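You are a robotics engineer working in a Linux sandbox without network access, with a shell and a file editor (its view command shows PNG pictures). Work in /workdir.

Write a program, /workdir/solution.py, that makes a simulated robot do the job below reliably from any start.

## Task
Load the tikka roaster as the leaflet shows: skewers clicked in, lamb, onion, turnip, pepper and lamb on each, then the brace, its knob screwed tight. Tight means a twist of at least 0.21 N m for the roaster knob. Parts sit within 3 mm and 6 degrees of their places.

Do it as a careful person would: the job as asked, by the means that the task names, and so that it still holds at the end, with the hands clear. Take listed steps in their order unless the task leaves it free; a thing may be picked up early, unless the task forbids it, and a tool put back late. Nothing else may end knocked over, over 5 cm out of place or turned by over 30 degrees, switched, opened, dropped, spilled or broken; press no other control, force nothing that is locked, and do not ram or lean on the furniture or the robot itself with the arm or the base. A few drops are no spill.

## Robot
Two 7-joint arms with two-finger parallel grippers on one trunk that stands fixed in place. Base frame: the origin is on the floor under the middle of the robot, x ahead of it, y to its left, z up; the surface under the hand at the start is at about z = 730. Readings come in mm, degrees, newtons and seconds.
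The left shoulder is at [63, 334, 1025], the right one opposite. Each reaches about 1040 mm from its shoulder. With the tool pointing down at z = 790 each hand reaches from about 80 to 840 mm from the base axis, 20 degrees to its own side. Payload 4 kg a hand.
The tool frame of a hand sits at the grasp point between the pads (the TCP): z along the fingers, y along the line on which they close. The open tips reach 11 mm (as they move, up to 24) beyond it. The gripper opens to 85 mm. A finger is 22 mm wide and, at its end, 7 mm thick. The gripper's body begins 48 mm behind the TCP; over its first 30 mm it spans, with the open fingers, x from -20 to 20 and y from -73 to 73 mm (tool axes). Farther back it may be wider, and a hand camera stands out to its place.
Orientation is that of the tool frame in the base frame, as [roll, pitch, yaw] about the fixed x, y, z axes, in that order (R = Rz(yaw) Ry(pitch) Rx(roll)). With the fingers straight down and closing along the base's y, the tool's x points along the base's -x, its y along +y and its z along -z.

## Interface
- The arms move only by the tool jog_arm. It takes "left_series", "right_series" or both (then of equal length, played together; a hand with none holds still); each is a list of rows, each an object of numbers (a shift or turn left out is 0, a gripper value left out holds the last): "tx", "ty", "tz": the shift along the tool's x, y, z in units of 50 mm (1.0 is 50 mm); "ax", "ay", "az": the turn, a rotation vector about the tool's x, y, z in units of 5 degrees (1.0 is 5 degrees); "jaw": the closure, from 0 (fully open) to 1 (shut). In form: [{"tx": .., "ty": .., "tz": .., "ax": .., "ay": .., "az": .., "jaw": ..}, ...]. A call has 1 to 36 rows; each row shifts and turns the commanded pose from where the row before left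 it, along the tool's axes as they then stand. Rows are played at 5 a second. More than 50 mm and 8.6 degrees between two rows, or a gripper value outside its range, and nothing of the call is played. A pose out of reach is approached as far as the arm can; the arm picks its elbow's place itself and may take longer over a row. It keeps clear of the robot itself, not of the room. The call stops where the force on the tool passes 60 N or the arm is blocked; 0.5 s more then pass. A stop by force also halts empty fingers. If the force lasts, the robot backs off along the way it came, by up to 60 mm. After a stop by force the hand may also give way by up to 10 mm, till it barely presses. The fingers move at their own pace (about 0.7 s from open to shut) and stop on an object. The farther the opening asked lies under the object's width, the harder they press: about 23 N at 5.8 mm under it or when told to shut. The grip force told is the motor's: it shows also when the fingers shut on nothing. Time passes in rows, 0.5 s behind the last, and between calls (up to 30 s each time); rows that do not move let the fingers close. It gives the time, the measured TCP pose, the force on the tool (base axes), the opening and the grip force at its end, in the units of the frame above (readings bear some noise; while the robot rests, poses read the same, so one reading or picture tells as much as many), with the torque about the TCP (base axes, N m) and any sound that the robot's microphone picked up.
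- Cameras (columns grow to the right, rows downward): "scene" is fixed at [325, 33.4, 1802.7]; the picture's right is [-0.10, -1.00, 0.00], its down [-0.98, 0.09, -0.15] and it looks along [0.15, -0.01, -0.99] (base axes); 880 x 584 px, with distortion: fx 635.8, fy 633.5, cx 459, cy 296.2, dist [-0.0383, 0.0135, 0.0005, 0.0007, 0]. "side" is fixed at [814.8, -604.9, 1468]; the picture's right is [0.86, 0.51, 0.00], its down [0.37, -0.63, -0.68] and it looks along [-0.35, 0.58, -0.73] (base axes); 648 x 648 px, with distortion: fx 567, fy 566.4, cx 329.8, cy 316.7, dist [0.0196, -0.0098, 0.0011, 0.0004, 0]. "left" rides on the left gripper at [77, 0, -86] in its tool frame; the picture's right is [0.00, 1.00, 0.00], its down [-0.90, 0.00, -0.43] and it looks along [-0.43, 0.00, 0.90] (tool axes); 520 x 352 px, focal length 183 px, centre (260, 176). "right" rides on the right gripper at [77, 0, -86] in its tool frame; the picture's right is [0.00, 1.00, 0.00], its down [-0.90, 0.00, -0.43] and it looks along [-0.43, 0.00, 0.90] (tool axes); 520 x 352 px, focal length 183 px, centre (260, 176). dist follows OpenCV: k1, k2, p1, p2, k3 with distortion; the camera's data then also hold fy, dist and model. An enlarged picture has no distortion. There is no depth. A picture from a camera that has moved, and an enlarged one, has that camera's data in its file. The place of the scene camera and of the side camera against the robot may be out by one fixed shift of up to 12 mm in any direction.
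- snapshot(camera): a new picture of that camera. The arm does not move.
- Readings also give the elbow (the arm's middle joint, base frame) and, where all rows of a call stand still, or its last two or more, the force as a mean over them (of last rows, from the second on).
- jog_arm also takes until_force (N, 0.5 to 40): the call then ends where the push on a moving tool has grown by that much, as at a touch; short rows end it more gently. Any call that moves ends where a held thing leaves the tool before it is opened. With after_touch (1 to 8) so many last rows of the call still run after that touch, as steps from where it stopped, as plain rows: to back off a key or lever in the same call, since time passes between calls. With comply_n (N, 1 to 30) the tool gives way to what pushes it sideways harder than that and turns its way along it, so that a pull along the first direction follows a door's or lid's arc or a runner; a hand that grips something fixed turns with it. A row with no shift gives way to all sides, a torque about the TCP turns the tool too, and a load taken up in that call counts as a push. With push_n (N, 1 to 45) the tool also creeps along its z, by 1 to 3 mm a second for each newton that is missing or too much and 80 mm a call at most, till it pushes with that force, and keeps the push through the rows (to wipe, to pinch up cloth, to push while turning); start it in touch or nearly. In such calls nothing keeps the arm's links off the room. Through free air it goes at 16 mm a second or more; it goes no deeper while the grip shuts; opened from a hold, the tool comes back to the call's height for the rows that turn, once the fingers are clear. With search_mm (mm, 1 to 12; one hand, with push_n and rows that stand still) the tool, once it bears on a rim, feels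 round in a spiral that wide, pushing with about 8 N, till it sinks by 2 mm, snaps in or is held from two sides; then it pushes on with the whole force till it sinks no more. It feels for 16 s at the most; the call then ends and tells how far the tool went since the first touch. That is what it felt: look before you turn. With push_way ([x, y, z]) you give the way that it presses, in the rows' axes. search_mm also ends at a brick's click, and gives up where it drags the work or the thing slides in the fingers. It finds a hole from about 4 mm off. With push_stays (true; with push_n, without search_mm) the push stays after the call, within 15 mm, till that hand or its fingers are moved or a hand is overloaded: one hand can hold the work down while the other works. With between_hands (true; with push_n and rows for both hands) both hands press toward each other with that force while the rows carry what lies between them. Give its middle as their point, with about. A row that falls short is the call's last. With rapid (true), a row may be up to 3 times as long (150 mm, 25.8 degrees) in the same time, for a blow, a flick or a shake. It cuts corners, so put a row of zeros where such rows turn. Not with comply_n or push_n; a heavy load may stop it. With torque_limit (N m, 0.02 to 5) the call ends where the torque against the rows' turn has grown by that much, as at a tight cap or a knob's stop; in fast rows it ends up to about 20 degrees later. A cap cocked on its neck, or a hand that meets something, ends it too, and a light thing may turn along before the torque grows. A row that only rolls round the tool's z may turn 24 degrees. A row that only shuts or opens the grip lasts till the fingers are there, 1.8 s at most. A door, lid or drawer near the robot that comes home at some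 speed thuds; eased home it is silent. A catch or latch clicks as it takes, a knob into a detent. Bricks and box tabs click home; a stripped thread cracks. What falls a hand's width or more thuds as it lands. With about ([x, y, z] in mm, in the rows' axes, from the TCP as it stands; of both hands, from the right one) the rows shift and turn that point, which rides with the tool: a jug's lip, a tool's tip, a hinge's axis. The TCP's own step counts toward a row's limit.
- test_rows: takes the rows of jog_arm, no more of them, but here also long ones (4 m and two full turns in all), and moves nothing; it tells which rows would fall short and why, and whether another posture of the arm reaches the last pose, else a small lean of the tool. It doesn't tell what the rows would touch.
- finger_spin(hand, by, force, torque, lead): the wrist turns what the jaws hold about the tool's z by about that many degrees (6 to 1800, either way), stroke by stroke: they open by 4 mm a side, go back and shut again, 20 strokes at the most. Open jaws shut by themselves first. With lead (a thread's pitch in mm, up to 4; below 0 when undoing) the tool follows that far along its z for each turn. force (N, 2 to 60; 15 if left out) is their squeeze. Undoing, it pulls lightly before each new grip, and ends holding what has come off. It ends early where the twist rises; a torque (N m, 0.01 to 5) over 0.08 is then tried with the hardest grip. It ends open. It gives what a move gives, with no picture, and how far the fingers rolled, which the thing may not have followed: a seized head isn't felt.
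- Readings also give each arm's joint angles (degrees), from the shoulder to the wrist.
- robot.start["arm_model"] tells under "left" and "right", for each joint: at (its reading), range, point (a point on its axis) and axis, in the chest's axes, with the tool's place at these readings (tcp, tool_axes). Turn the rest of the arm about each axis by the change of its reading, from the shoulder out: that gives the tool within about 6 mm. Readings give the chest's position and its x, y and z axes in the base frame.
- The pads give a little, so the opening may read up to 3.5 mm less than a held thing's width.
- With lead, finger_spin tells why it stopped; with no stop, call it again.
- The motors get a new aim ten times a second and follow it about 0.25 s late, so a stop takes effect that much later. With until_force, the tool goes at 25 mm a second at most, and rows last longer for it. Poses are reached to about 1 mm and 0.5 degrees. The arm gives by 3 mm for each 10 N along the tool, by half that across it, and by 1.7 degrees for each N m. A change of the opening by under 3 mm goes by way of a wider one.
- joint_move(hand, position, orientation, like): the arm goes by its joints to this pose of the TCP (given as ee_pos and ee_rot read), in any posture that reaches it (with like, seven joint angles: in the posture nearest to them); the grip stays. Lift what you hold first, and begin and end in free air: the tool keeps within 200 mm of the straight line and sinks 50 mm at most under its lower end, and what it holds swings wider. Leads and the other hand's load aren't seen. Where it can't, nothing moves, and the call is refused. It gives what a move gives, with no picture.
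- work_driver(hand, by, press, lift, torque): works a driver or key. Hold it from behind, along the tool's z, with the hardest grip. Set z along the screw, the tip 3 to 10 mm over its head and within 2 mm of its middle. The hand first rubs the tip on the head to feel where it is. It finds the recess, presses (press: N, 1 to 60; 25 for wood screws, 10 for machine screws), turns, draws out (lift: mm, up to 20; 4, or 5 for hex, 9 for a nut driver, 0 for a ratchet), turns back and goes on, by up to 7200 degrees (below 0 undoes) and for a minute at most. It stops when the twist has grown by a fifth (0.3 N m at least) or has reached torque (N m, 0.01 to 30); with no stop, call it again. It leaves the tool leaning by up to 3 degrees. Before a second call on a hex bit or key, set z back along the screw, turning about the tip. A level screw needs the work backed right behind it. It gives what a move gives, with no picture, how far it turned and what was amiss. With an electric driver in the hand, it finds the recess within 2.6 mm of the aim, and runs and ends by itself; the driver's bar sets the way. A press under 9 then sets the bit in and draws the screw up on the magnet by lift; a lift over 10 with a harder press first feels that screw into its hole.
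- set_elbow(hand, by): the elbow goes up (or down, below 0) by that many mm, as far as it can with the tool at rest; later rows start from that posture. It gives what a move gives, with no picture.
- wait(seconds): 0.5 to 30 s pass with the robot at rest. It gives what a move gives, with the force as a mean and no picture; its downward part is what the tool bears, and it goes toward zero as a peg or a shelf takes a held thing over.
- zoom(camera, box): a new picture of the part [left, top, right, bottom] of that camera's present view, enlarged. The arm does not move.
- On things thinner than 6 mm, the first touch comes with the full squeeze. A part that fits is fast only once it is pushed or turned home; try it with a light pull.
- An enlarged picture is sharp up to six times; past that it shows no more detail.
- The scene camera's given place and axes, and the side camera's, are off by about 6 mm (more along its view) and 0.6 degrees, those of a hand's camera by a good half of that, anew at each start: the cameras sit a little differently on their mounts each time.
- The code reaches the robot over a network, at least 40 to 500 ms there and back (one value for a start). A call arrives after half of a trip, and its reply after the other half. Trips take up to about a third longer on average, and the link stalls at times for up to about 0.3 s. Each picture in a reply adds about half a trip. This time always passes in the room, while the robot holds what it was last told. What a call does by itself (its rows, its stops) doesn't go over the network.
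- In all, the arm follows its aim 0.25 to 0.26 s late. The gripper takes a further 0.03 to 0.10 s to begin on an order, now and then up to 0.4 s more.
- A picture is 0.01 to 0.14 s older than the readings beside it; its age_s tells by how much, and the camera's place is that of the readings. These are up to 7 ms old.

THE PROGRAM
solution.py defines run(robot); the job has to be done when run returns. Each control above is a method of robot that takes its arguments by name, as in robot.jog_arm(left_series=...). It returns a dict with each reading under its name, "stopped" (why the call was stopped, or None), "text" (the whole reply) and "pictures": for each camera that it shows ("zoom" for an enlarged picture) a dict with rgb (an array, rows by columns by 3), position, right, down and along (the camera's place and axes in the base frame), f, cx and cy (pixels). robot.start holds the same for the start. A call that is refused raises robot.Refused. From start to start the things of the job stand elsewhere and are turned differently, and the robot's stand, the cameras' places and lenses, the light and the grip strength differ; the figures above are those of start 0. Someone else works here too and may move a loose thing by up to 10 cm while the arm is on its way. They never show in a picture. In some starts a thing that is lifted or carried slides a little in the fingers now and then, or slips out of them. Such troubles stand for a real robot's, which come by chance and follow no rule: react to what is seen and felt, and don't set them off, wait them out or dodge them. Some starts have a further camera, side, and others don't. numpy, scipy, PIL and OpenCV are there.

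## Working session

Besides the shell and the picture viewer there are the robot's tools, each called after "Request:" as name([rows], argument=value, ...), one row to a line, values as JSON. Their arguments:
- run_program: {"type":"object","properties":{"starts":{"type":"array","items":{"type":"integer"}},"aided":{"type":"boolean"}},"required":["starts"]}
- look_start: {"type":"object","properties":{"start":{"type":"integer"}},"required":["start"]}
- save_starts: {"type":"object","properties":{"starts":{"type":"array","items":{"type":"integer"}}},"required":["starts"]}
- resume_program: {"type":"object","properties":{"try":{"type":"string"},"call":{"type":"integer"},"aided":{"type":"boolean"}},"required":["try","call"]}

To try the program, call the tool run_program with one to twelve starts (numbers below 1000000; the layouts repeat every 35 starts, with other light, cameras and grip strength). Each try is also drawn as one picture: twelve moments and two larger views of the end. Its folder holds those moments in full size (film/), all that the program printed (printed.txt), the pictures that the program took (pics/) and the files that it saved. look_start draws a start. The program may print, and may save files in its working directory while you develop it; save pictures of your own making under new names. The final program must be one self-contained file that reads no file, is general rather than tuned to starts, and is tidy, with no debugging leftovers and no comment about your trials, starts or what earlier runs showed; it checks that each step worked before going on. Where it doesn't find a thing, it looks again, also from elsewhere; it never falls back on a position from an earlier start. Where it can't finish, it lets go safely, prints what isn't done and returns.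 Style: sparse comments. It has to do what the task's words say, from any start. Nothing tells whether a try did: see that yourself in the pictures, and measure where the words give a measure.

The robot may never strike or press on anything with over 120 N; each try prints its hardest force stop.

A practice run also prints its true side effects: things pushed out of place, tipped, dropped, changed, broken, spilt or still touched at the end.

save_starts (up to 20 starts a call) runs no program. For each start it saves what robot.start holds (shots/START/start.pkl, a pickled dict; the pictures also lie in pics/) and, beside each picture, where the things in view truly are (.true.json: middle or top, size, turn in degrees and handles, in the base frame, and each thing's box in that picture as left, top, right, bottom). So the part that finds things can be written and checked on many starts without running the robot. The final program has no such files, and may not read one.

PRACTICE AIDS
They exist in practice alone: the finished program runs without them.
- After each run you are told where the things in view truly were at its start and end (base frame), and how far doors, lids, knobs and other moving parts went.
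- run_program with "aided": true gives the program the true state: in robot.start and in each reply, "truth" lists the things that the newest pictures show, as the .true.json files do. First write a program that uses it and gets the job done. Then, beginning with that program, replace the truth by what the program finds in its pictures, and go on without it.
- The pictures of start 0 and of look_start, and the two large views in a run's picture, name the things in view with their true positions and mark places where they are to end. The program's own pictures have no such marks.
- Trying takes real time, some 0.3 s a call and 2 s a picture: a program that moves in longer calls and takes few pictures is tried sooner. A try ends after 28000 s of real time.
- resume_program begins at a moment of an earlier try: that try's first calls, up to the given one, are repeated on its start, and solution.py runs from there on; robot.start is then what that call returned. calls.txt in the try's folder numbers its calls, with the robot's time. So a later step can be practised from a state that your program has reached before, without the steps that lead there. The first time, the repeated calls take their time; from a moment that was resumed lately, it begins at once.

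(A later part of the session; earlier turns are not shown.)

```bash
cd /workdir && cat src/g_plan.py
```

```text
SAFE, HOVER = TABLE + 185, TABLE + 220
FAR = 25.0


def gaps(poses, boxes, obstacles):
    """The least distance, up to FAR, between boxes set at each of the poses and the balls."""
    flat = poses.reshape(-1, 4, 4).astype(np.float32)
    least = np.full(len(flat), FAR)
    low, high = boxes[:, 0].min(0) - FAR - 12, boxes[:, 1].max(0) + FAR + 12
    for first in range(0, len(flat), 200):
        some = flat[first:first + 200]
        local = (obstacles[:, :3].astype(np.float32) - some[:, None, :3, 3]) @ some[:, :3, :3]
        i, j = np.nonzero(((local > low) & (local < high)).all(-1))
        beyond = np.abs(local[i, j, None] - boxes.mean(1)) - np.ptp(boxes, axis=1) / 2
        distance = norm(np.maximum(beyond, 0), axis=-1) + np.minimum(beyond.max(-1), 0)
        np.minimum.at(least, first + i, distance.min(1) - obstacles[j, 3])
    return least.reshape(poses.shape[:-2])


def crowding(gap):
    return (over(6, gap) / 3) ** 2 + over(FAR, gap) / 80


def extremities(opening, part=None, held=None):
    """Corners of the hand and of its load, in the tool frame."""
    hand = box_corners(hand_boxes(opening)).reshape(-1, 3)
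    if part is None:
        return hand
    load = apply(held, part.hulls.reshape(-1, 3))
    return np.concatenate([np.broadcast_to(hand, load.shape[:-2] + hand.shape), load], -2)


def raised(tools, corners, way=UP, level=HOVER):
    """The tool poses, moved along a way until all corners are above a level."""
    short = level - apply(tools, corners)[..., 2].min(-1)
    return shifted(tools, (over(short, 0) / way[..., 2])[..., None] * way)


def between(a, b, count):
    """Poses from a to b, which are turned alike."""
    return a + np.linspace(0, 1, count).reshape((-1,) + (1,) * a.ndim) * (b - a)


def viewpoint(target, R, ahead, height, aside=0.0):
    """Tool poses at a height from which the camera sees a target so many degrees ahead of straight down."""
    camera = R @ MOUNT[:3, 3]
    forward = unit(np.cross(UP, R[..., 1]))
    drop = (height + camera[..., 2] - target[..., 2])[..., None]
    eye = target + drop * (UP - np.tan(np.radians(ahead))[..., None] * forward) + aside * R[..., 1]
    return frame(eye - camera, R)


class Planner:
    """Rates ways to move; a cost under 1 is easy, over 10 is hardly possible."""

    def __init__(self, scene, arms):
        self.scene, self.arms = scene, arms

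    def other_arm_gap(self, arm, wrist, tools):
        other = self.arms[self.arms[0] is arm]
        hand = np.linspace(tools[..., :3, 3], wrist, 3)
        return norm(hand[..., None, :] - other.parked, axis=-1).min((0, -1))

    def posture_cost(self, arm, postures):
        elbow, wrist, tools = arm.kinematics.forward(postures)
        elbow_gap = self.scene.wall_gap(elbow)
        terms = [over(140, elbow_gap) / 40 + over(100, elbow_gap) / 8, over(90, self.scene.wall_gap(wrist)) / 15,
                 over(170, elbow[..., 1] * arm.side) / 80, over(220, wrist[..., 0]) / 50,
                 over(225, self.other_arm_gap(arm, wrist, tools)) / 12, postures[..., 5] < 0]
        return arm.kinematics.strain(postures) + sum(term ** 2 for term in terms)

    def ease(self, arm, path):
        """Postures at the first of a path's poses (its first axis), and their costs along all of it."""
        postures = arm.kinematics.postures(path)
        cost = self.posture_cost(arm, postures).max(0) + (over(np.ptp(postures, axis=0).max(-1), 70) / 30) ** 2
        return postures[0], cost + np.abs(postures[0] - arm.joints).max(-1) / 400

    def clearance(self, tools, opening, obstacles):
        boxes = hand_boxes(opening)
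        corners = apply(tools, box_corners(boxes).reshape(-1, 3))
        flat = np.minimum(self.scene.wall_gap(corners).min(-1) + 2, corners[..., 80:, 2].min(-1) - BOARD)
        return np.minimum(gaps(tools, boxes, obstacles), flat)

    def route_cost(self, arm, start, end):
        """The cost of going straight by the joints between postures."""
        on_way = np.linspace(*np.broadcast_arrays(start, end), 13)
        elbow, wrist, tools = arm.kinematics.forward(on_way)
        corners = apply(tools, extremities(arm.opening, arm.load, arm.load and arm.load.held))
        at = tools[..., :3, 3]
        terms = [over(SAFE, corners[..., 2].min(-1)) / 8, over(np.minimum(at[0], at[-1])[..., 2] - at[..., 2], 35) / 8,
                 over(norm(at - between(at[0], at[-1], 13), axis=-1), 130) / 30]
        for room in (self.scene.wall_gap(corners).min(-1), self.scene.wall_gap(elbow) - 80,
                     self.scene.wall_gap(wrist) - 55, self.other_arm_gap(arm, wrist, tools) - 190, at[..., 0] - 175,
                     gaps(tools, hand_boxes(arm.opening), self.scene.furniture()[::3])):
            terms.append(over(np.minimum(np.minimum(room[0], room[-1]), FAR), room) / 6)
        return sum(term ** 2 for term in terms).max(0) + np.abs(end - start).max(-1) / 400

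    def stations(self, arm):
        """Easy postures in the open to pass through, with their costs."""
        at = grid(np.array([490, 150 * arm.side, HOVER + 150]), (70, 70), 140)
        poses = frame(at[:, :, None, None], down(np.arange(0, 360, 45)[:, None], np.array([0, 25])))
        postures = arm.kinematics.postures(poses)[..., ::2, :].reshape(-1, 7)
        cost = self.posture_cost(arm, postures)
        fair = np.flatnonzero(cost < 2)
        fair = fair[::len(fair) // 120 + 1]
        return postures[fair], cost[fair] + 0.3

    def route(self, arm, path, roundabout=False):
        """Postures that lead to the start of a path, by way of one or two in the open if need be."""
        ends, end_cost = self.ease(arm, path)
        fair = np.argsort(end_cost)[:5]
        ends, end_cost = ends[fair], end_cost[fair]
        direct = end_cost + self.route_cost(arm, arm.joints, ends) + 100 * roundabout
        routes = [(direct.min(), [ends[direct.argmin()]])]
        if direct.min() > end_cost[0] + 1:
            stops, cost = self.stations(arm)
            there = cost + self.route_cost(arm, arm.joints, stops)
            onward = cost[:, None] + end_cost + self.route_cost(arm, stops[:, None], ends)
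            end, onward = ends[onward.argmin(1)], onward.min(1)
            i = (there + onward - cost).argmin()
            routes.append((there[i] + onward[i] - cost[i], [stops[i], end[i]]))
            first, last = np.argsort(there)[:10], np.argsort(onward)[:10]
            total = there[first, None] + self.route_cost(arm, stops[first, None], stops[last]) + onward[last]
            i, j = np.unravel_index(total.argmin(), total.shape)
            routes.append((total[i, j], [stops[first[i]], stops[last[j]], end[last[j]]]))
        return min(routes, key=lambda route: route[0])[1]

    def grips(self, part, handle, skew, extra):
        """Ways to take a part: the opening, the paths (hover, near, grip), the part in the hand, and the costs."""
        poses = part.pose @ frame(R=part.turns)
        R = poses[:, None, :3, :3] @ skew @ down(0, np.array(list(part.tilts), float))
        turn, tilt, floor = np.nonzero(((R[..., 2, 2] < -0.45) & (np.abs(R[..., 2, 1]) < 0.62))[..., None]
                                       & np.ones(len(part.floors), bool))
        if not len(turn):
            return
        poses, R, floors = poses[turn], R[turn, tilt], np.array(part.floors)[floor] + part.clearance
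        handle = apply(poses, handle[None])[:, 0]
        across = np.clip(-12 * R[:, 2, 0], -part.off_centre, part.off_centre)
        span = part.span(frame(R=skew.T))
        obstacles = self.scene.obstacles(part)
        for margin, cost in part.margins.items():
            opening = span + margin
            lowest = -11 * np.abs(R[:, 2, 0]) - across * R[:, 2, 0] - (opening / 2 + 6) * np.abs(R[:, 2, 1])
            depth = np.maximum(fingertip(span) + (floors - handle[:, 2] - lowest) / -R[:, 2, 2], 8)
            grip = frame(handle - across[:, None] * R[..., 0] - depth[:, None] * R[..., 2], R)
            held = inverse(grip) @ poses
            near = shifted(grip, 48 * unit(UP - R[:, 2, 1:2] * R[..., 1]))
            cost = cost + np.array(list(part.tilts.values()))[tilt] + extra
            cost += (over(depth, 21) / 2.5) ** 2 + (R[:, 2, 1] / 0.35) ** 2
            cost += crowding(self.clearance(between(near, grip, 4), opening, obstacles).min(0))
            cost += np.minimum((over(1, gaps(grip, hand_boxes(opening), part.bumps)) / 2.5) ** 2, 4)
            for missed in self.scene.missed(part):
                cost += 3 * (R[..., 1] @ missed[:3, 1]) ** 4 * np.maximum(R[..., 2] @ missed[:3, 2], 0) ** 4
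            fair = np.flatnonzero(cost < 20)
            for way in (np.broadcast_to(UP, (len(fair), 3)), -R[fair, :, 2]) if len(fair) else ():
                hover = raised(near[fair], extremities(opening, part, held[fair]), way)
                rising = between(hover, near[fair], 9)
                gap = np.minimum(self.clearance(rising, opening + 10, obstacles),
                                 gaps(rising @ held[fair], part.box[None], obstacles)).min(0)
                yield opening, np.array([hover, near[fair], grip[fair]]), held[fair], cost[fair] + crowding(gap) / 2

    def options(self, part, hold, keen):
        for opening, paths, held, cost in self.grips(part, *hold):
            for arm in self.arms:
                turn = norm(paths[0, :, :3, :3] - arm.tool[:3, :3], axis=(1, 2))
                total = cost + self.ease(arm, paths)[1].min(-1) + keen * (2 if arm.resting else np.minimum(2 * turn, 1))
                for i in np.flatnonzero(total < 25):
                    yield Plan(total[i], arm=arm, opening=opening, path=paths[:, i], held=held[i], handle=hold[0])

    def picking(self, part, goal, keen=0.2):
        """The best arm and grip for a part; relay tells that it has to be put down on the way.
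        keen is what it costs to turn a hand, or to call on one that rests."""
        best, known = Plan(np.inf), {}
        for hold in part.holds:
            if best.cost < hold[2] + 1:
                continue
            for plan in sorted(self.options(part, hold, keen), key=lambda plan: plan.cost):
                if plan.cost >= best.cost:
                    break
                way = plan.arm, *plan.held[:3, 2].round(2), *plan.handle
                if way not in known:
                    known[way] = self.placing(plan.arm, part, plan.held, goal).cost
                plan.relay = known[way] > 5
                plan.cost += min(known[way], 5)
                best = min(best, plan, key=lambda plan: plan.cost)
        return best

    def placing(self, arm, part, held, goal):
        """The best seat for a part held like this, the way there (look, over, above, low), and the height to let go."""
        seated = goal.base.pose @ goal.seats @ inverse(held)
        R, span = seated[:, :3, :3], part.span(held)
        corners = extremities(span, part, held)
        tilt = np.degrees(np.arctan2(R[:, 2, 0], -R[:, 2, 2]))
        ahead = np.clip(np.clip(tilt - 12, -5, 32), tilt - 55, tilt + 10)
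        look = raised(viewpoint(goal.base.at + RIM * UP, R, ahead, HOVER), corners)
        above = shifted(seated, (goal.rise + part.leeway) * UP)
        way = np.array([look, raised(above, corners, level=SAFE + 5), above, shifted(seated, goal.slack / 2 * UP)])
        cost = goal.costs + self.ease(arm, way)[1].min(-1) + (R[:, 2, 1] / 0.35) ** 2
        cost -= norm(seated[:, :2, 3] - arm.kinematics.shoulder[:2], axis=-1) / 1000 - 0.7
        fair = np.argsort(cost)[:24]
        obstacles = self.scene.obstacles(part)
        cost = cost[fair] + crowding(self.clearance(between(way[0, fair], way[1, fair], 3), span, obstacles).min(0) - 8)
        heights = np.linspace(goal.rise + 12, 0, int(goal.rise / 8) + 3)
        lowered = shifted(seated[fair, None], heights[:, None] * UP)
        gap = np.minimum.accumulate(self.clearance(lowered, span + 9, obstacles), 1)
        total = cost[:, None] + crowding(gap) + (heights / 90) ** 2 + 100 * (heights > goal.slack)
        i, j = np.unravel_index(total.argmin(), total.shape)
        path = np.array([*way[:3, fair[i]], lowered[i, j]])
        return Plan(total[i, j], seat=goal.seats[fair[i]], height=heights[j], path=path)

    def best_view(self, arm, poses, cost=0.0):
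        cost = cost + self.ease(arm, poses[None])[1].min(-1)
        return poses[(cost + crowding(self.clearance(poses, arm.opening, self.scene.furniture()) - 15)).argmin()]


class Plan:
    def __init__(self, cost, **details):
        self.cost = cost
        self.__dict__.update(details)
```

```bash
cd /workdir && cat src/h_job.py
```

```text
TILES = [[0, 0, 312, 211], [208, 0, 520, 211]]
SURVEY_SHIFTS = [(0, 0), (50, -80), (-40, 30), (70, 40)]
TIGHT = 0.3


class Unfinished(Exception):
    """The job can't be carried on."""


class Job:
    def __init__(self, robot):
        readings = dict(robot.start)
        self.arms = [Arm(robot, readings, name) for name in ("right", "left")]
        self.scene = Scene(wall=frame(self.arms[1].kinematics.shoulder + [0, 150, 0]))
        self.roaster = self.scene.roaster
        self.planner = Planner(self.scene, self.arms)
        self.surveys, self.screwed, self.entering, self.lost = 0, 0, None, None
        self.troubles = Setback, robot.Refused, ValueError, IndexError, cv2.error

    # Moving

    def withdraw(self, arm):
        """Brings a hand up to hovering height, by the way it went down."""
        legs = [(pose, step) for pose, step in zip(arm.way_out, (12, 40)) if pose[2, 3] > arm.tool[2, 3] + 3]
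        arm.way_out = []
        if legs:
            arm.move(*legs)
        free = raised(arm.tool, extremities(arm.opening, arm.load, arm.load and arm.load.held))
        if free[2, 3] > arm.tool[2, 3] + 15:
            arm.move((free, 25))

    def go(self, arm, path):
        """Takes a hand to the start of a path by its joints; while that is refused, it moves on into the open."""
        self.withdraw(arm)
        for roundabout in (False, True) * 3:
            *stops, end = self.planner.route(arm, path, roundabout)
            try:
                if arm.load and arm.load.firm and not roundabout:
                    arm.glide([*stops, end])
                    stops = []
                for posture in stops:
                    arm.swing(arm.kinematics.forward(posture)[2], posture)
                if np.abs(end - arm.joints).max() > 24:
                    arm.swing(path[0], end)
                elif norm(arm.tool - path[0]) > 0.5:
                    arm.move((path[0], 45))
                return
            except arm.robot.Refused:
                if roundabout:
                    toward = np.array([490, 150 * arm.side, HOVER + 220]) - arm.tool[:3, 3]
                    arm.jog((shifted(arm.tool, np.clip(toward, -90, 110)), 35))
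        arm.move((path[0], 35))

    def park(self, arm):
        if not arm.resting:
            self.go(arm, arm.rest[None])

    def travel(self, arm, path):
        for other in self.arms:
            if other is not arm and (self.surveys or other.name == "right"):
                self.park(other)
        self.go(arm, path)

    # Looking

    def photograph(self):
        """Wide and enlarged pictures of the whole counter, from other places each time."""
        shift = SURVEY_SHIFTS[self.surveys % len(SURVEY_SHIFTS)]
        wide, tiles = [], []
        for arm, y in zip(self.arms, (-130, 270)):
            shots = []
            for x, tilt in ((370, 0), (570, 25)):
                self.travel(arm, frame([x + shift[0], y + shift[1], TABLE + 280], down(0, tilt))[None])
                if arm.opening < 80:
                    arm.set_opening(OPEN)
                shots += [arm.look(box=box) for box in (None, *TILES)]
            if not self.surveys:
                arm.camera.balance(shots, grid(np.array([380, 100, TABLE]), (110, 330), 8))
            wide += shots[::3]
            tiles += [shot for shot in shots if shot not in wide]
        self.surveys += 1
        return wide, tiles

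    def take_stock(self, wide, tiles):
        self.scene.parts = [part for kind in dict.fromkeys(self.roaster.lacking())
                            for part in self.scene.search(kind, tiles)]
        points = grid(np.array([430, 60, TABLE]), (130, 300), 4)
        self.scene.bare = points, colour_share("bare", wide, points)

    def get_to_know(self):
        for _ in SURVEY_SHIFTS:
            wide, tiles = self.photograph()
            (wall, wall_seen), (leaflet, leaflet_seen) = find_wall(wide[2:]), find_leaflet(wide)
            if wall_seen > 0.4 and leaflet_seen > 0.4 and self.roaster.find(wide):
                break
        else:
            raise Unfinished("the roaster and its leaflet weren't found")
        self.scene.wall, self.scene.leaflet = wall, leaflet
        for arm in self.arms[::-1]:
            self.calibrate(arm)
        self.scene.wall, self.scene.leaflet = find_wall(wide[2:])[0], find_leaflet(wide)[0]
        self.take_stock(wide, tiles)

    def look_round(self, arm, point, radius):
        """Pictures of a place from four sides."""
        shots = []
        for turn, tilt, aside in ((-60, 5, 90), (0, 45, -70), (0, 22, 0), (60, 5, -90)):
            turned, more = (a.ravel() for a in np.meshgrid(np.arange(-60, 61, 15), np.arange(-20, 31, 10)))
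            R = down(bearing(point - arm.kinematics.shoulder) + turn + turned, tilt + more)
            poses = viewpoint(point, R, tilt + more - 14, HOVER + 15, aside)
            self.travel(arm, self.planner.best_view(arm, poses, (turned / 80) ** 2 + (more / 25) ** 2)[None])
            if arm.opening < 80:
                arm.set_opening(OPEN)
            shots.append(arm.look(point, radius))
        return shots

    def calibrate(self, arm):
        """Finds how the hand's camera sits on its mount, from several views of the empty roaster."""
        for _ in range(4):
            if self.roaster.calibrate(arm.camera, self.look_round(arm, self.roaster.at + 25 * UP, 125)):
                return
            shot = arm.look()
            self.scene.mask(shot, loaded=False)
            if not self.roaster.find([shot]):
                self.roaster.find(self.photograph()[0])
        raise Unfinished(f"the {arm.name} camera couldn't be set by the roaster")

    def see_roaster(self, arm):
        """Brings the roaster's place up to date; returns the picture, or None if it had been moved."""
        shot = arm.look_past_load(self.roaster.at + 30 * UP, 125)
        if self.roaster.refit(shot, [4, 2.5, 1.5, 1]):
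            return None if self.roaster.find_turn([shot], 1, 0.2) else shot
        for _ in range(3):
            if self.scene.find_roaster([arm.look_past_load()]):
                return None
            arm.move((self.planner.best_view(arm, shifted(arm.tool, 70 * ALL_ROUND[..., 0] + 20 * UP)), 40))
        raise Setback("the roaster is out of sight")

    def see_load(self, arm):
        arm.load.follow(arm.look(arm.load.middle, arm.load.radius))

    def look_again(self, kind, point):
        """Searches the neighbourhood of a point afresh for parts of a kind."""
        point = np.clip(point, COUNTER - [240, 300, -15], COUNTER + [130, 220, 15])
        shots = self.look_round(self.arms[int(point[1] > self.roaster.at[1])], point, 170)
        self.see_dish(shots)
        found = self.scene.search(kind, shots, point, 230)
        self.scene.parts = found + [part for part in self.scene.parts
                                    if not (isinstance(part, kind) and any(part.beside(new) for new in found))]

    def choose(self, kind):
        """The next part of a kind; an awkward one goes first, while there is a choice of places for it."""
        needed = self.roaster.lacking().count(kind)
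        for again in range(2 * len(SURVEY_SHIFTS)):
            known = sorted((part for part in self.scene.parts if isinstance(part, kind)), key=self.scene.doubt)
            known = [part for part in known[:needed] if self.scene.doubt(part) < (1.5 if again > 1 else 0.8)]
            if len(known) == needed or known and (self.lost is None or again > 1):
                self.lost = None
                return max(known, key=lambda part: lean(part.pose) / 90 + self.roaster.holds(part.at)
                           - 2 * self.scene.doubt(part))
            if again == 0 and self.lost is not None:
                self.look_again(kind, self.lost)
            elif again % 3 == 2:
                self.look_again(kind, self.roaster.at)
            else:
                wide, tiles = self.photograph()
                self.see_dish(wide)
                self.take_stock(wide, tiles)
        raise Unfinished(f"no {kind.kind} was found")

    def lose(self, part):
        self.scene.parts.remove(part)
        self.lost = part.middle

    def see_dish(self, shots):
        """Checks by its rim that the roaster still stands where it stood."""
        before = self.roaster.pose
        rim = placed(before, self.roaster.outline(UP)[:72])
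        shots = [shot for shot in shots if np.isfinite(views_of([shot], rim[:, :3], 1.4)).mean() > 0.5]
        if shots and edge_score(shots, rim, np.eye(4), 3) < 0.35:
            self.scene.find_roaster(shots)

    # Taking

    def examine(self, plan, part):
        """Two close views of a part, the second from above the grip."""
        arm, hover = plan.arm, plan.path[0]
        aside = self.planner.best_view(arm, shifted(hover, np.outer([-80, 80], unit(hover[:3, 1] * [1, 1, 0]))))
        self.travel(arm, np.array([aside, *plan.path]))
        if arm.opening < 60:
            arm.set_opening(70)
        shots = [arm.look(part.middle, max(part.radius, 75))]
        arm.move((hover, 40))
        self.see_dish([arm.look()])
        return shots + [arm.look(part.middle, max(part.radius, 75))]

    def locate(self, part, shots):
        before = part.pose
        if not part.locate(self.scene, shots):
            part.pose = before
            self.lose(part)
            raise Setback(f"the {part.kind} isn't where it was seen")

    def plan_pick(self, part, keen):
        plan = self.planner.picking(part, self.roaster.goal(part), keen)
        if plan.cost > 16:
            raise Setback(f"there is no safe grip on the {part.kind}")
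        return plan

    def pick(self, part):
        grip = np.zeros((4, 4))
        try:
            plan = self.plan_pick(part, 0.2)
            grip = plan.path[2]
            shots = self.examine(plan, part)
            self.locate(part, shots)
            plan = self.plan_pick(part, 0.5)
            for _ in range(2):
                arm, grip = plan.arm, plan.path[2]
                self.travel(arm, plan.path)
                arm.way_out = [plan.path[1], plan.path[0]]
                arm.move((plan.path[1], 35), opening=plan.opening)
                shots.append(arm.look(part.middle, part.radius))
                self.locate(part, shots)
                plan = self.plan_pick(part, 3)
                if plan.arm is arm and norm(turn_between(arm.tool, plan.path[1])) < 18:
                    self.take(arm, part, plan)
                    return plan
            raise Setback(f"the way the {part.kind} lies is unclear")
        except Setback:
            self.scene.misses.append((type(part)(part.pose), grip))
            raise

    def take(self, arm, part, plan):
        _, near, grip = plan.path
        out = unit((near - grip)[:3, 3])
        if arm.distance_to(near) > 2 or abs(arm.opening - plan.opening) > 3:
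            arm.move((near, 10), opening=plan.opening)
        part.handle, part.lay = plan.handle, part.pose[:3, :3]
        part.pose = grip @ plan.held
        overlap = fingertip(part.width) - apply(plan.held, part.handle[None])[0, 2]
        spare, further = max(part.thin * overlap, 4), 5 * (part.thin and overlap < 12)
        free = arm.jog((shifted(grip, 28 * out), 5), until_force=4) and arm.jog((shifted(grip, 5 * out), 4), until_force=4)
        if not (free and arm.jog((shifted(grip, -further * out), 1.5), until_force=3.5)):
            early = over((arm.tool - grip)[:3, 3] @ out, spare)
            if early > part.vagueness:
                raise Setback(f"a finger met something beside the {part.kind}")
            part.pose = shifted(part.pose, early * out)
            arm.move((shifted(arm.tool, (fingertip(part.width) - fingertip(plan.opening) + 0.4) * out), 2))
        try:
            arm.grasp(part)
            if isinstance(part, Brace) and self.scene.puck is None and part.at[2] > TABLE + 15:
                self.grip_deeper(arm, part, plan.opening)
        except Setback:
            arm.set_opening(plan.opening)
            raise
        self.withdraw(arm)

    def grip_deeper(self, arm, brace, opening):
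        """Draws the brace out past the edge of its puck, where the fingers can reach below it."""
        start = arm.tool
        out = 17 * unit((apply(brace.pose, brace.handle[None])[0] - brace.at) * [1, 1, 0])
        drawn = shifted(start, out)
        deep = shifted(drawn, -12 * UP)
        room = self.planner.clearance(deep, opening, self.scene.obstacles(brace))
        self.scene.puck = brace.pose
        if room < 6:
            return
        arm.move((shifted(start, 2.5 * UP), 2.5), (shifted(drawn, 2.5 * UP), 6), (shifted(drawn, 0.5 * UP), 1))
        arm.release(opening - brace.width)
        arm.jog((deep, 1.5), until_force=3.5)
        arm.way_out = [shifted(pose, out) for pose in arm.way_out]
        arm.grasp(brace)

    # Fitting

    def put_down(self, arm):
        part = arm.load
        self.see_load(arm)
        plan = min((self.planner.placing(arm, part, part.held, goal) for goal in self.scene.resting_places(part)),
                   key=lambda plan: plan.cost)
        if plan.cost > 25:
            self.park(arm)
            return self.let_go(arm)
        _, over_it, above, low = plan.path
        self.travel(arm, plan.path[1:])
        arm.way_out = [above, over_it]
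        arm.move((above, 30))
        arm.align(above)
        arm.jog((shifted(low, 8 * UP), 5), (shifted(low, -4 * UP), 1.5), until_force=3.5)
        arm.move((shifted(arm.tool, UP), 2))
        arm.release(12)
        self.withdraw(arm)

    def let_go(self, arm):
        """Lowers the load straight down till something bears it, and leaves it there."""
        part, arm.way_out = arm.load, [arm.tool]
        lowest = apply(arm.tool, extremities(arm.opening, part, part.held))[:, 2].min()
        arm.jog((shifted(arm.tool, (TABLE - 3 - lowest) * UP), 5), until_force=3.5)
        arm.release(12)
        self.lose(part)
        self.withdraw(arm)

    def enter(self, arm, part, goal, seated, height):
        """Lowers a part onto its seat; returns whether it got far enough to be let go."""
        def at(height):
            return shifted(seated, height * UP)

        arm.heard = ""
        if isinstance(part, Piece):
            if arm.jog((at(goal.rise + 3), 5), (at(goal.rise - 16), 2), until_force=4):
                arm.jog((at(height), 5), until_force=6)
            return arm.tool[2, 3] - seated[2, 3] < goal.rise - 11
        arm.jog((at(goal.rise + 3), 4), (at(-10), 1.2), until_force=4 if isinstance(part, Brace) else 12)
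        home = arm.tool[2, 3] - seated[2, 3] < max(goal.slack, 3.5 if isinstance(part, Skewer) else 1.5)
        if isinstance(part, Skewer):
            return "snap" in arm.heard or home and not arm.jog((shifted(arm.tool, 7 * UP), 0.7), until_force=3)
        return home

    def bring(self, arm, plan, goal, by_sight, nudge):
        """Carries the load to just above its seat; returns the tool's pose at the seat, or None if the roaster moved."""
        part = arm.load

        def aim():
            seated = self.roaster.pose @ plan.seat @ inverse(part.held)
            seated = shifted(seated, nudge * unit(np.cross(UP, seated[:3, 1])))
            above = shifted(seated, (goal.rise + part.leeway) * UP)
            arm.way_out = [above, raised(above, extremities(arm.opening, part, part.held), level=SAFE + 5)]
            return seated

        self.travel(arm, plan.path)
        if by_sight:
            self.see_load(arm)
        if self.see_roaster(arm) is None:
            return None
        aim()
        arm.move((arm.way_out[1], 35), (arm.way_out[0], 25))
        if by_sight and part.firm:
            self.see_load(arm)
        shot = arm.look_past_load(self.roaster.at + 30 * UP, 125)
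        in_view = np.isfinite(shot.colours(placed(self.roaster.pose, self.roaster.outline(UP))[:, :3])).mean()
        if in_view > 0.4 and not self.roaster.refit(shot, [2.5, 1.5, 1]):
            goal.shun(plan.seat)
            return None
        seated = aim()
        arm.align(arm.way_out[0])
        return seated

    def place(self, arm):
        part = arm.load
        goal, misses = self.roaster.goal(part), 0
        for _ in range(len(part.nudges) + 3):
            blind = misses == 1 and norm((part.held - part.gripped)[:3, 3]) < 8
            if blind:
                part.held = part.gripped
            plan = self.planner.placing(arm, part, part.held, goal)
            if plan.cost > 14 or misses == len(part.nudges):
                break
            try:
                seated = self.bring(arm, plan, goal, not blind, part.nudges[misses])
            except Setback:
                if not arm.holding:
                    raise
                goal.shun(plan.seat)
                continue
            if seated is None:
                continue
            self.entering = arm, part, plan
            if self.enter(arm, part, goal, seated, plan.height):
                arm.release(9)
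                if not self.confirm():
                    raise Setback(f"the {part.kind} doesn't show in its place")
                return
            print(f"The {part.kind} didn't go in; looking again.")
            self.withdraw(arm)
            self.entering, misses = None, misses + 1
        raise Setback(f"the {part.kind} couldn't be fitted from this grip")

    def confirm(self):
        """Looks whether the part last brought to the roaster sits there."""
        arm, part, plan = self.entering
        self.withdraw(arm)
        for aside in (0, 50, -50):
            arm.move((plan.path[0] @ frame([0, aside, 0]), 40), opening=70)
            shot = self.see_roaster(arm) or self.see_roaster(arm)
            part.pose = self.roaster.pose @ plan.seat
            seated = shot is not None and part.shows(shot)
            if seated:
                break
        self.entering = None
        if seated:
            self.scene.parts.remove(part)
            self.roaster.add(part, plan.seat)
        else:
            self.lose(part)
        return seated

    def tighten(self, knob):
        """Takes the knob on its stud from straight above and spins it down till the twist is reached."""
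        held, goal = frame(16.5 * UP, spin(0, 180)), self.roaster.goal(knob)
        plans = {arm: self.planner.placing(arm, knob, held, goal) for arm in self.arms}
        arm = min(plans, key=lambda arm: plans[arm].cost + arm.resting)
        self.travel(arm, plans[arm].path)
        if self.see_roaster(arm) is None:
            raise Setback("the roaster has been moved")
        self.scene.parts.append(knob)
        self.roaster.knob, self.entering = None, (arm, knob, plans[arm])
        knob.pose = self.roaster.pose @ plans[arm].seat
        grip = knob.pose @ inverse(held)
        arm.way_out = [shifted(grip, 30 * UP)]
        arm.move((arm.way_out[0], 30), opening=50)
        arm.align(arm.way_out[0])
        if not arm.jog((grip, 3), until_force=4):
            raise Setback("a finger met something beside the knob")
        arm.grasp(knob)
        arm.load = None
        for _ in range(6):
            stopped = arm.call("finger_spin", hand=arm.name, by=1800, force=15, torque=TIGHT, lead=1.25)["stopped"]
            if stopped:
                break
        self.screwed += (grip - arm.tool)[2, 3]
        arm.set_opening(50)
        if "torque" not in (stopped or "") or self.screwed < 2:
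            raise Setback("the knob didn't come tight")
        self.roaster.tight = self.confirm()

    def recover(self):
        """Leaves both hands empty and lifted."""
        for arm in self.arms:
            if arm.load and arm.holding:
                self.entering = None
                self.withdraw(arm)
                self.put_down(arm)
            elif arm.load:
                if not self.entering:
                    self.lose(arm.load)
                arm.release(12)
            self.withdraw(arm)
        if self.entering:
            self.confirm()

    def advance(self):
        if self.roaster.knob:
            return self.tighten(self.roaster.knob)
        plan = self.pick(self.choose(self.roaster.lacking()[0]))
        if plan.relay:
            self.put_down(plan.arm)
        else:
            self.place(plan.arm)

    def carry_out(self):
        self.get_to_know()
        setbacks = 0
        while self.roaster.lacking():
            left = len(self.roaster.lacking())
            try:
                self.recover()
                if setbacks % 4 == 3:
                    self.see_dish(self.photograph()[0])
                self.advance()
            except self.troubles as trouble:
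                print(f"Trying again: {trouble}.")
            setbacks = 0 if len(self.roaster.lacking()) < left else setbacks + 1
            if setbacks > 10:
                raise Unfinished(f"the next {self.roaster.lacking()[0].kind} couldn't be fitted")

    def stand_back(self):
        """Lets go of whatever is held and takes both hands out of the way."""
        def attempt(step, *arguments):
            try:
                step(*arguments)
            except self.troubles as trouble:
                print(f"While standing back: {trouble}.")

        for _ in range(2):
            attempt(self.recover)
        for arm in self.arms:
            if arm.load:
                attempt(self.let_go, arm)
            attempt(self.park, arm)


def run(robot):
    job = Job(robot)
    try:
        job.carry_out()
    except (Unfinished, *job.troubles) as reason:
        print(f"Stopped: {reason}.")
    job.stand_back()
    lacking = [kind.kind for kind in job.roaster.lacking()]
    print("Not done: " + ", ".join(lacking) if lacking else "The roaster is loaded and its knob is tight.")
```

```bash
cd /workdir && cat dev/k3.py dev/off.py dev/ed.py && cat src/x_dev.py
```

```text
from off import *
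# knob search on first surveys and on later look-ups
for r in runs(sys.argv[1]):
    cal=[e for e in r.EV if e['name']=='cal']; loc=[e for e in r.EV if e['name']=='locate']; kn=[e for e in loc if e['kind']=='Knob']
    if not loc: continue
    last={x['hand']:x['mount'] for x in r.SH}
    def sh(i):
        r.SH[i]['mount']=last[r.SH[i]['hand']]; return r.shot(i,hide=False)
    sc=scene_of(dict(loc[0],wall=frame([0,490,730]))); sc.roaster.pose=cal[-1]['after']; S=[sh(i) for i in range(12) if i%3]
    t=time.time(); F=sc.search(Knob,S); t=time.time()-t
    out=['%s l%.0f d%.2f'%(p.at.round(1),lean(p.pose),p.doubt) for p in F]
    for e in kn[:2]:
        k=Knob(e['before']); t1=time.time(); ok=k.locate(scene_of(e),[r.shot(i) for i in e['shots']]); out.append('| %s %s l%.0f d%.2f'%(ok,(k.at-e['after'][:3,3]).round(1),lean(k.pose),k.doubt))
    print(r.name,'%.1fs'%t,*out)
import sys,os,glob,pickle,json,time,warnings
sys.path.insert(0,'/workdir/dev')
from util import montage,gam,data
import numpy as np
np.set_printoptions(suppress=True,precision=2,linewidth=170)
for f in sorted(glob.glob('/workdir/src/[a-w]_*.py')): exec(compile(open(f).read(),f,'exec'))
warnings.simplefilter('ignore')
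RUNS=sorted(glob.glob('/workdir/runs/01[34]_*'))
def shots(d,cal=True):
    S,L=data(d); cams={h:Camera() for h in ('left','right')}; out=[]
    if cal and os.path.exists(d+'/mount.pkl'):
        for h,m in pickle.load(open(d+'/mount.pkl','rb')).items(): cams[h].mount=m; cams[h].calibrated=True
    for h in cams:
        G=grid(np.array([380,100,730.]),(110,330),8); cams[h].white=np.nanmedian(np.vstack([Shot(c,cams[h],c['T'],c['w']).colours(G).reshape(-1,3) for c in S if c['hand']==h and c['tag']=='survey']),0).astype(np.float32)
    for c in S:
        if c['hand']=='scene': continue
        s=Shot(c,cams[c['hand']],c['T'],c['w']); s.tag=c['tag']; s.hand=c['hand']; s.thing=c.get('thing'); s.truth=c['truth']; out.append(s)
    return out,cams,[c['truth'] for c in S if c['hand']=='scene']
def draw(s,P=None,k=1,col=(255,0,0),im=None,mask=False):
    if im is None:
        im=gam(s.rgb).copy()
        if mask: im[np.isnan(s.log[...,0])]+=np.uint8([0,40,0])
        im=cv2.resize(im,None,fx=k,fy=k,interpolation=cv2.INTER_AREA if k<1 else cv2.INTER_CUBIC)
    if P is not None:
        for u in s.project(np.asarray(P)[...,:3].reshape(-1,3)):
            if np.isfinite(u).all() and abs(u).max()<5000: cv2.circle(im,tuple(np.int32((u*k-.5)*16)),12,col,-1,cv2.LINE_AA,4)
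    return im
class Run:
    def __init__(s,d):
        s.d=d=d if '/' in d else '/workdir/runs/'+d.replace('_','_start'); s.SH,s.EV,s.CALLS=pickle.load(open(d+'/dev.pkl','rb'))
        s.files=sorted([f for f in glob.glob(d+'/pics/*.png') if '/000_' not in f],key=lambda f:int(os.path.basename(f).split('_')[0])); s.name=d.split('start')[1]
    def shot(s,i,hide=True):
        x=s.SH[i]; c=Camera(); c.mount=x['mount']; c.calibrated=x['cal']; c.white=x['white']
        o=Shot(dict(rgb=cv2.imread(s.files[i])[...,::-1].copy(),f=x['f'],cx=x['c'][0],cy=x['c'][1]),c,x['tool'],x['opening']); o.truth=x['truth']; o.opening=x['opening']; o.n=x['n']; o.hand=x['hand']
        if hide and x['hid']: o.hide(x['hid'])
        return o
def runs(p): return [Run(d) for d in sorted(glob.glob('/workdir/runs/%s_*'%p),key=lambda d:int(d.split('start')[1]))]
KINDS={k.__name__:k for k in (Skewer,Brace,Knob,*FOODS,FallenSkewer,FallenBrace)}
def near(truth,kind,at): return min([t for t in truth if kind.lower() in t['name']],key=lambda t:norm(t['centre']-at))
def rebuild(e):
    d=e['scene']; sc=Scene(None); sc.__dict__.update(d); r=Roaster(); r.__dict__.update(d['roaster'])
    r.stacks=[None if x is None else [globals()[k.capitalize()](np.eye(4)) for k in x] for x in r.stacks]; sc.roaster=r; sc.parts=[]; sc.misses=[]
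    for k,v in d['parts']:
        p=KINDS[k](v['pose']); p.__dict__.update({a:b for a,b in v.items() if a in('doubt','floors','bumps')}); sc.parts.append(p)
    rd=dict(e['readings']); arms=[Arm(None,rd,n) for n in('right','left')]
    return sc,arms,Planner(sc,arms),sc.parts[e['part']]
def ptxt(T): return '%s h%.0f t%.0f'%(T[:3,3].round(),bearing(T[:3,0]),np.degrees(np.arctan2(T[2,0],-T[2,2])))

def scene_of(e):
    sc=Scene(e.get('wall',frame([0,490,730]))); sc.leaflet=e['leaflet']; sc.roaster.pose=e['roaster']
    sc.roaster.stacks=[None if x is None else [globals()[k.capitalize()](np.eye(4)) for k in x] for x in e['stacks']]; return sc
def sub(f,a,b):
    f='/workdir/src/'+[x for x in __import__('os').listdir('/workdir/src') if x.startswith(f+'_')][0]
    s=open(f).read(); assert s.count(a)==1,(f,s.count(a),a); open(f,'w').write(s.replace(a,b))
def cut(f,a,b,new):
    """replace from the start of a up to (not including) b"""
    f='/workdir/src/'+[x for x in __import__('os').listdir('/workdir/src') if x.startswith(f+'_')][0]
    s=open(f).read(); assert s.count(a)==1,(f,s.count(a),a); i=s.index(a); j=len(s) if b is None else s.index(b,i+1); open(f,'w').write(s[:i]+new+s[j:])

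import pickle, time, traceback, copy, sys, warnings
np.set_printoptions(suppress=True,precision=1,linewidth=200)
warnings.simplefilter('ignore')
LIMIT=1700; EV=[]; SH=[]; LOGF=open('log.txt','w'); ST={'t':0,'n':0,'truth':None,'pics':0}
def L(*a): print('%6.1f %4d'%(ST['t'],ST['n']),*a,file=LOGF,flush=True)
_print=print
def print(*a,**k):
    if 'file' not in k: L('>>>',*a)
    _print(*a,**k)
def wrap(cls,name):
    def deco(f):
        orig=getattr(cls,name); setattr(cls,name,lambda *a,**k:f(orig,*a,**k))
    return deco
def ptxt(T): return '%s h%.0f t%.0f'%(T[:3,3],bearing(T[:3,0]),np.degrees(np.arctan2(T[2,0],-T[2,2])))
def tru(part):
    T=[t for t in ST['truth'] or [] if part.kind in t['name']]
    if not T: return ''
    t=min(T,key=lambda t:norm(t['centre']-part.at)); return 'err %s tilt %s'%(part.at-t['centre'],t['tilt'])
CALLS=[]; CMD={}
def stk(s): return [None if x is None else [p.kind for p in x] for x in s.stacks]
@wrap(Arm,'call')
def _(f,s,c,**k):
    if ST['t']>LIMIT: raise TimeoutError
    try: r=f(s,c,**k)
    except s.robot.Refused as e: L('REFUSED',c,e,{a:np.round(b) for a,b in k.items() if a in('position','like')},s.joints); raise
    ST['t']=r.get('t',ST['t']); ST['n']+=1; ST['truth']=r.get('truth') if r.get('pictures') else ST['truth']
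    if c=='joint_move': CMD[s.name]=frame(k['position'],Rotation.from_euler('xyz',k['orientation'],degrees=True).as_matrix())
    if c=='jog_arm':
        for row in k[s.name+'_series']:
            v=np.array([row.get(a,0) for a in AXES]); CMD[s.name]=CMD.get(s.name,s.tool)@frame(v[:3]*50,rotation(v[3:]*5))
    if r.get('stopped') or c=='finger_spin': CMD[s.name]=s.tool
    CALLS.append((ST['n'],s.name,c,dict(k,cmd=CMD.get(s.name),tool=s.tool,text=r['text'] if r.get('stopped') or c=='finger_spin' else None),{a:b for a,b in r.items() if a.startswith(s.name) or a in('t','stopped')}))
    h=[l for l in r['text'].splitlines() if l.startswith('heard') or 'reach' in l or 'fingers rolled' in l]
    if h or r.get('stopped'): L('  ',c,*h,'|',str(r.get('stopped')).replace('the force on the tool changed by as much as was asked','touch').split('; the commanded')[0],s.tool[:3,3],'F',s.reading('force'))
    return r
@wrap(Arm,'look')
def _(f,s,*a,**k):
    o=f(s,*a,**k); o.i=len(SH); SH.append(dict(n=ST['n'],hand=s.name,tool=o.tool,opening=s.opening,mount=s.camera.mount,cal=s.camera.calibrated,cam=s.camera,f=o.f,c=o.centre,truth=ST['truth'],hid=[])); return o
@wrap(Shot,'hide')
def _(f,s,b):
    if hasattr(s,'i'): SH[s.i]['hid']+=list(b)
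    return f(s,b)
@wrap(Arm,'swing')
def _(f,s,T,q):
    t=ST['t']; q0=s.joints; f(s,T,q); L('  swing',s.name[0],ptxt(T),'dq %.0f off %.0f dt %.1f'%(abs(q-q0).max(),abs(q-s.joints).max(),ST['t']-t))
@wrap(Arm,'grasp')
def _(f,s,p):
    try: f(s,p)
    finally: L('  grasp',p.kind,'w %.1f F %.1f'%(s.opening,s.squeeze),'force',s.reading('force'))
_fo=fit_outline; Q=[]
def fit_outline(*a):
    x,q=_fo(*a); Q.append(round(float(q),2)); return x,q
def ev(name,obj,before,shots,res,**k): EV.append(dict(name=name,kind=type(obj).__name__,before=before,after=obj.pose,shots=[s.i for s in shots],res=res,**k))
for K in (Skewer,Brace,Knob,Piece,Fallen):
    @wrap(K,'locate')
    def _(f,s,sc,shots):
        if not shots: return f(s,sc,shots)
        b=s.pose; Q.clear(); r=f(s,sc,shots); Q.append(round(float(s.doubt),2)); ev('locate',s,b,shots,r,roaster=sc.roaster.pose,stacks=stk(sc.roaster),leaflet=sc.leaflet); L('  locate',s.kind,r,s.at,'d',s.at-b[:3,3],'lean %.0f'%lean(s.pose),Q,tru(s),'pic',shots[-1].i); return r
@wrap(Part,'follow')
def _(f,s,shot):
        b=shot.tool@s.gripped; Q.clear(); r=f(s,shot); ev('follow',s,b,[shot],r,handle=s.handle); L('  follow',s.kind,'SLID'*int(s.held is not s.gripped),'d',(s.at-b[:3,3])@shot.tool[:3,:3],'turn',turn_between(b,s.pose),Q,tru(s),'pic',shot.i); return r
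@wrap(Piece,'measure')
def _(f,s,shots):
    r=f(s,shots); Q.append('m%.2f l%.0f'%(r,lean(s.pose))); return r
@wrap(Roaster,'fit')
def _(f,s,shots,*a,**k):
    b=s.pose; r=f(s,shots,*a,**k); ev('roaster',s,b,shots,r,stacks=stk(s),braced=s.braced)
    L('  roaster q %.2f'%r,s.at[:2],'d',(s.at-b[:3,3])[:2],'%.1f'%turn_between(b,s.pose)[2],'pic',shots[-1].i); return r
@wrap(Roaster,'calibrate')
def _(f,s,cam,shots):
    Q.clear(); r=f(s,cam,shots); e=inverse(MOUNT)@cam.mount; ev('cal',s,s.pose,shots,r); L('calibrate',r,Q,s.at,'%.1f'%bearing(s.pose[:3,0]),e[:3,3],turn_between(MOUNT,cam.mount)); return r
@wrap(Job,'confirm')
def _(f,s):
    part=s.entering[1]; Q.clear(); r=f(s); L('  confirm',part.kind,r,Q[-2:],'pic',len(SH)-1); EV.append(dict(name='confirm',kind=type(part).__name__,after=part.pose,shots=[len(SH)-1],res=r)); return r
@wrap(Planner,'picking')
def _(f,s,part,goal,*a):
    t=time.time(); p=f(s,part,goal,*a); L('  picking',part.kind,'cost %.2f'%p.cost,*((p.arm.name[0],ptxt(p.path[2]),'open %.0f'%p.opening,'held',p.held[:3,3],'skew %.0f'%((bearing(p.held[1,:3])+45)%90-45),'RELAY'*int(p.relay)) if p.cost<1e9 else ()),'%.1fs'%(time.time()-t))
    if p.cost>4: EV.append(dict(name='hard',scene=copy.deepcopy(s.scene),part=s.scene.parts.index(part),readings={a:b for a,b in s.arms[0].readings.items() if a not in('pictures','truth')}))
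    return p
@wrap(Planner,'route')
def _(f,s,arm,path,*a):
    t=time.time(); r=f(s,arm,path,*a); q=arm.joints; c=[]
    for p in r: c.append(round(float(s.route_cost(arm,q,p[None])[0]),1)); q=p
    if len(r)>1 or max(c)>1.5: L('  route',c,'end %.1f'%s.posture_cost(arm,q),arm.joints.round(),q.round(),'%.1fs'%(time.time()-t))
    return r
@wrap(Job,'enter')
def _(f,s,arm,part,goal,seated,h):
    e0=(arm.tool-seated)[:2,3]; r=f(s,arm,part,goal,seated,h); L('  enter',part.kind,r,arm.name[0],ptxt(seated),'want %.0f got %.1f'%(h,arm.tool[2,3]-seated[2,3]),'side',e0,(arm.tool-seated)[:2,3],'F',arm.reading('force'),'sq %.0f'%arm.squeeze); return r
@wrap(Job,'choose')
def _(f,s,kind):
    p=f(s,kind); L('CHOOSE',type(p).__name__,p.at,'doubt %.2f lean %.0f'%(s.scene.doubt(p),lean(p.pose)),'left',len(s.roaster.lacking())); return p
@wrap(Job,'take')
def _(f,s,arm,part,plan):
    ST['grip']=plan.path[2]; return f(s,arm,part,plan)
@wrap(Arm,'grasp')
def _(f,s,p): L('  at grip off',(s.tool-ST['grip'])[:3,3]); return f(s,p)
@wrap(Arm,'glide')
def _(f,s,P):
    q=s.joints; f(s,P); L('  glide',len(P),'dq %.0f off %.0f miss %.1f'%(abs(P[-1]-q).max(),abs(P[-1]-s.joints).max(),s.distance_to(s.kinematics.forward(P[-1])[2])),ptxt(s.tool))
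@wrap(Job,'take_stock')
def _(f,s,*a):
    f(s,*a); L('stock',*['%s%s%.1f'%(p.kind[:3],p.at[:2].round().astype(int),p.doubt) for p in s.scene.parts])
@wrap(Job,'put_down')
def _(f,s,arm): L('PUTDOWN',arm.load.kind); return f(s,arm)
@wrap(Job,'let_go')
def _(f,s,arm): L('LETGO',arm.load.kind); return f(s,arm)
@wrap(Job,'tighten')
def _(f,s,k):
    try: return f(s,k)
    finally: L('  tighten',s.roaster.tight,'%.1f'%s.screwed)
@wrap(Scene,'find_roaster')
def _(f,s,shots):
    r=f(s,shots); L('FINDROASTER',r,s.roaster.at[:2],'%.0f'%bearing(s.roaster.pose[:3,0]),'pic',shots[0].i); return r
@wrap(Roaster,'find_turn')
def _(f,s,shots,slack,*m):
    b=s.pose; r=f(s,shots,slack,*m)
    if m and r: L('TURNED %.0f'%turn_between(b,s.pose)[2],'pic',shots[0].i)
    return r
@wrap(Job,'photograph')
def _(f,s): L('SURVEY'); return f(s)
@wrap(Job,'look_again')
def _(f,s,kind,point):
    L('LOOK',kind.kind,point); t=time.time(); n=len(SH); f(s,kind,point); F=[p for p in s.scene.parts if isinstance(p,kind)]
    EV.append(dict(name='again',kind=kind.__name__,point=point,shots=list(range(n,len(SH))),found=[(type(p).__name__,p.pose,p.doubt) for p in F],roaster=s.roaster.pose,stacks=stk(s.roaster),leaflet=s.scene.leaflet,wall=s.scene.wall))
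    L('  found',*['%s%s%.1f'%(type(p).__name__,p.middle.round().astype(int),s.scene.doubt(p)) for p in F],'pic',n,'%.0fs'%(time.time()-t))
DROPS={}; RNG=np.random.default_rng()
@wrap(Job,'bring')
def _(f,s,arm,plan,goal,*a):
    k=arm.load.kind
    if DROPS.get(k,0)>0:
        DROPS[k]-=1; u=RNG.random()
        if u<0.2: pass
        elif u<0.45: s.travel(arm,plan.path); arm.move((shifted(arm.tool,np.r_[RNG.uniform(-120,30),RNG.uniform(-150,150),0]),40))
        else:
            s.travel(arm,plan.path); v=RNG.uniform(0,1.6); p=plan.path
            arm.move(*([(p[0]+v*(p[1]-p[0]),35)] if v<1 else [(p[1],35),(p[1]+(v-1)*(p[2]-p[1]),25)]))
            if v>1: arm.way_out=[p[2],p[1]]
        L('FORCED DROP',k,arm.load.at); arm.set_opening(arm.opening+12); arm.play([{}]*4)
    return f(s,arm,plan,goal,*a)
_init=Job.__init__
def _i(s,robot): _init(s,robot); s.troubles=s.troubles[:2]
Job.__init__=_i
_run=run
def run(robot):
    t=time.time()
    try: _run(robot)
    except Exception: L('CRASH',traceback.format_exc()); _print(traceback.format_exc()[-600:])
    L('END real %.0f'%(time.time()-t))
    for x in SH: x['white']=x.pop('cam').white
    for e in EV:
        if 'scene' in e:
            sc=e['scene']; d=dict(vars(sc)); d['parts']=[(type(p).__name__,dict(vars(p))) for p in sc.parts]; d['misses']=[]; d['roaster']=dict(vars(sc.roaster),stacks=stk(sc.roaster)); e['scene']=d
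    pickle.dump((SH,EV,CALLS),open('dev.pkl','wb'))
    _print('\n'*3000)
```

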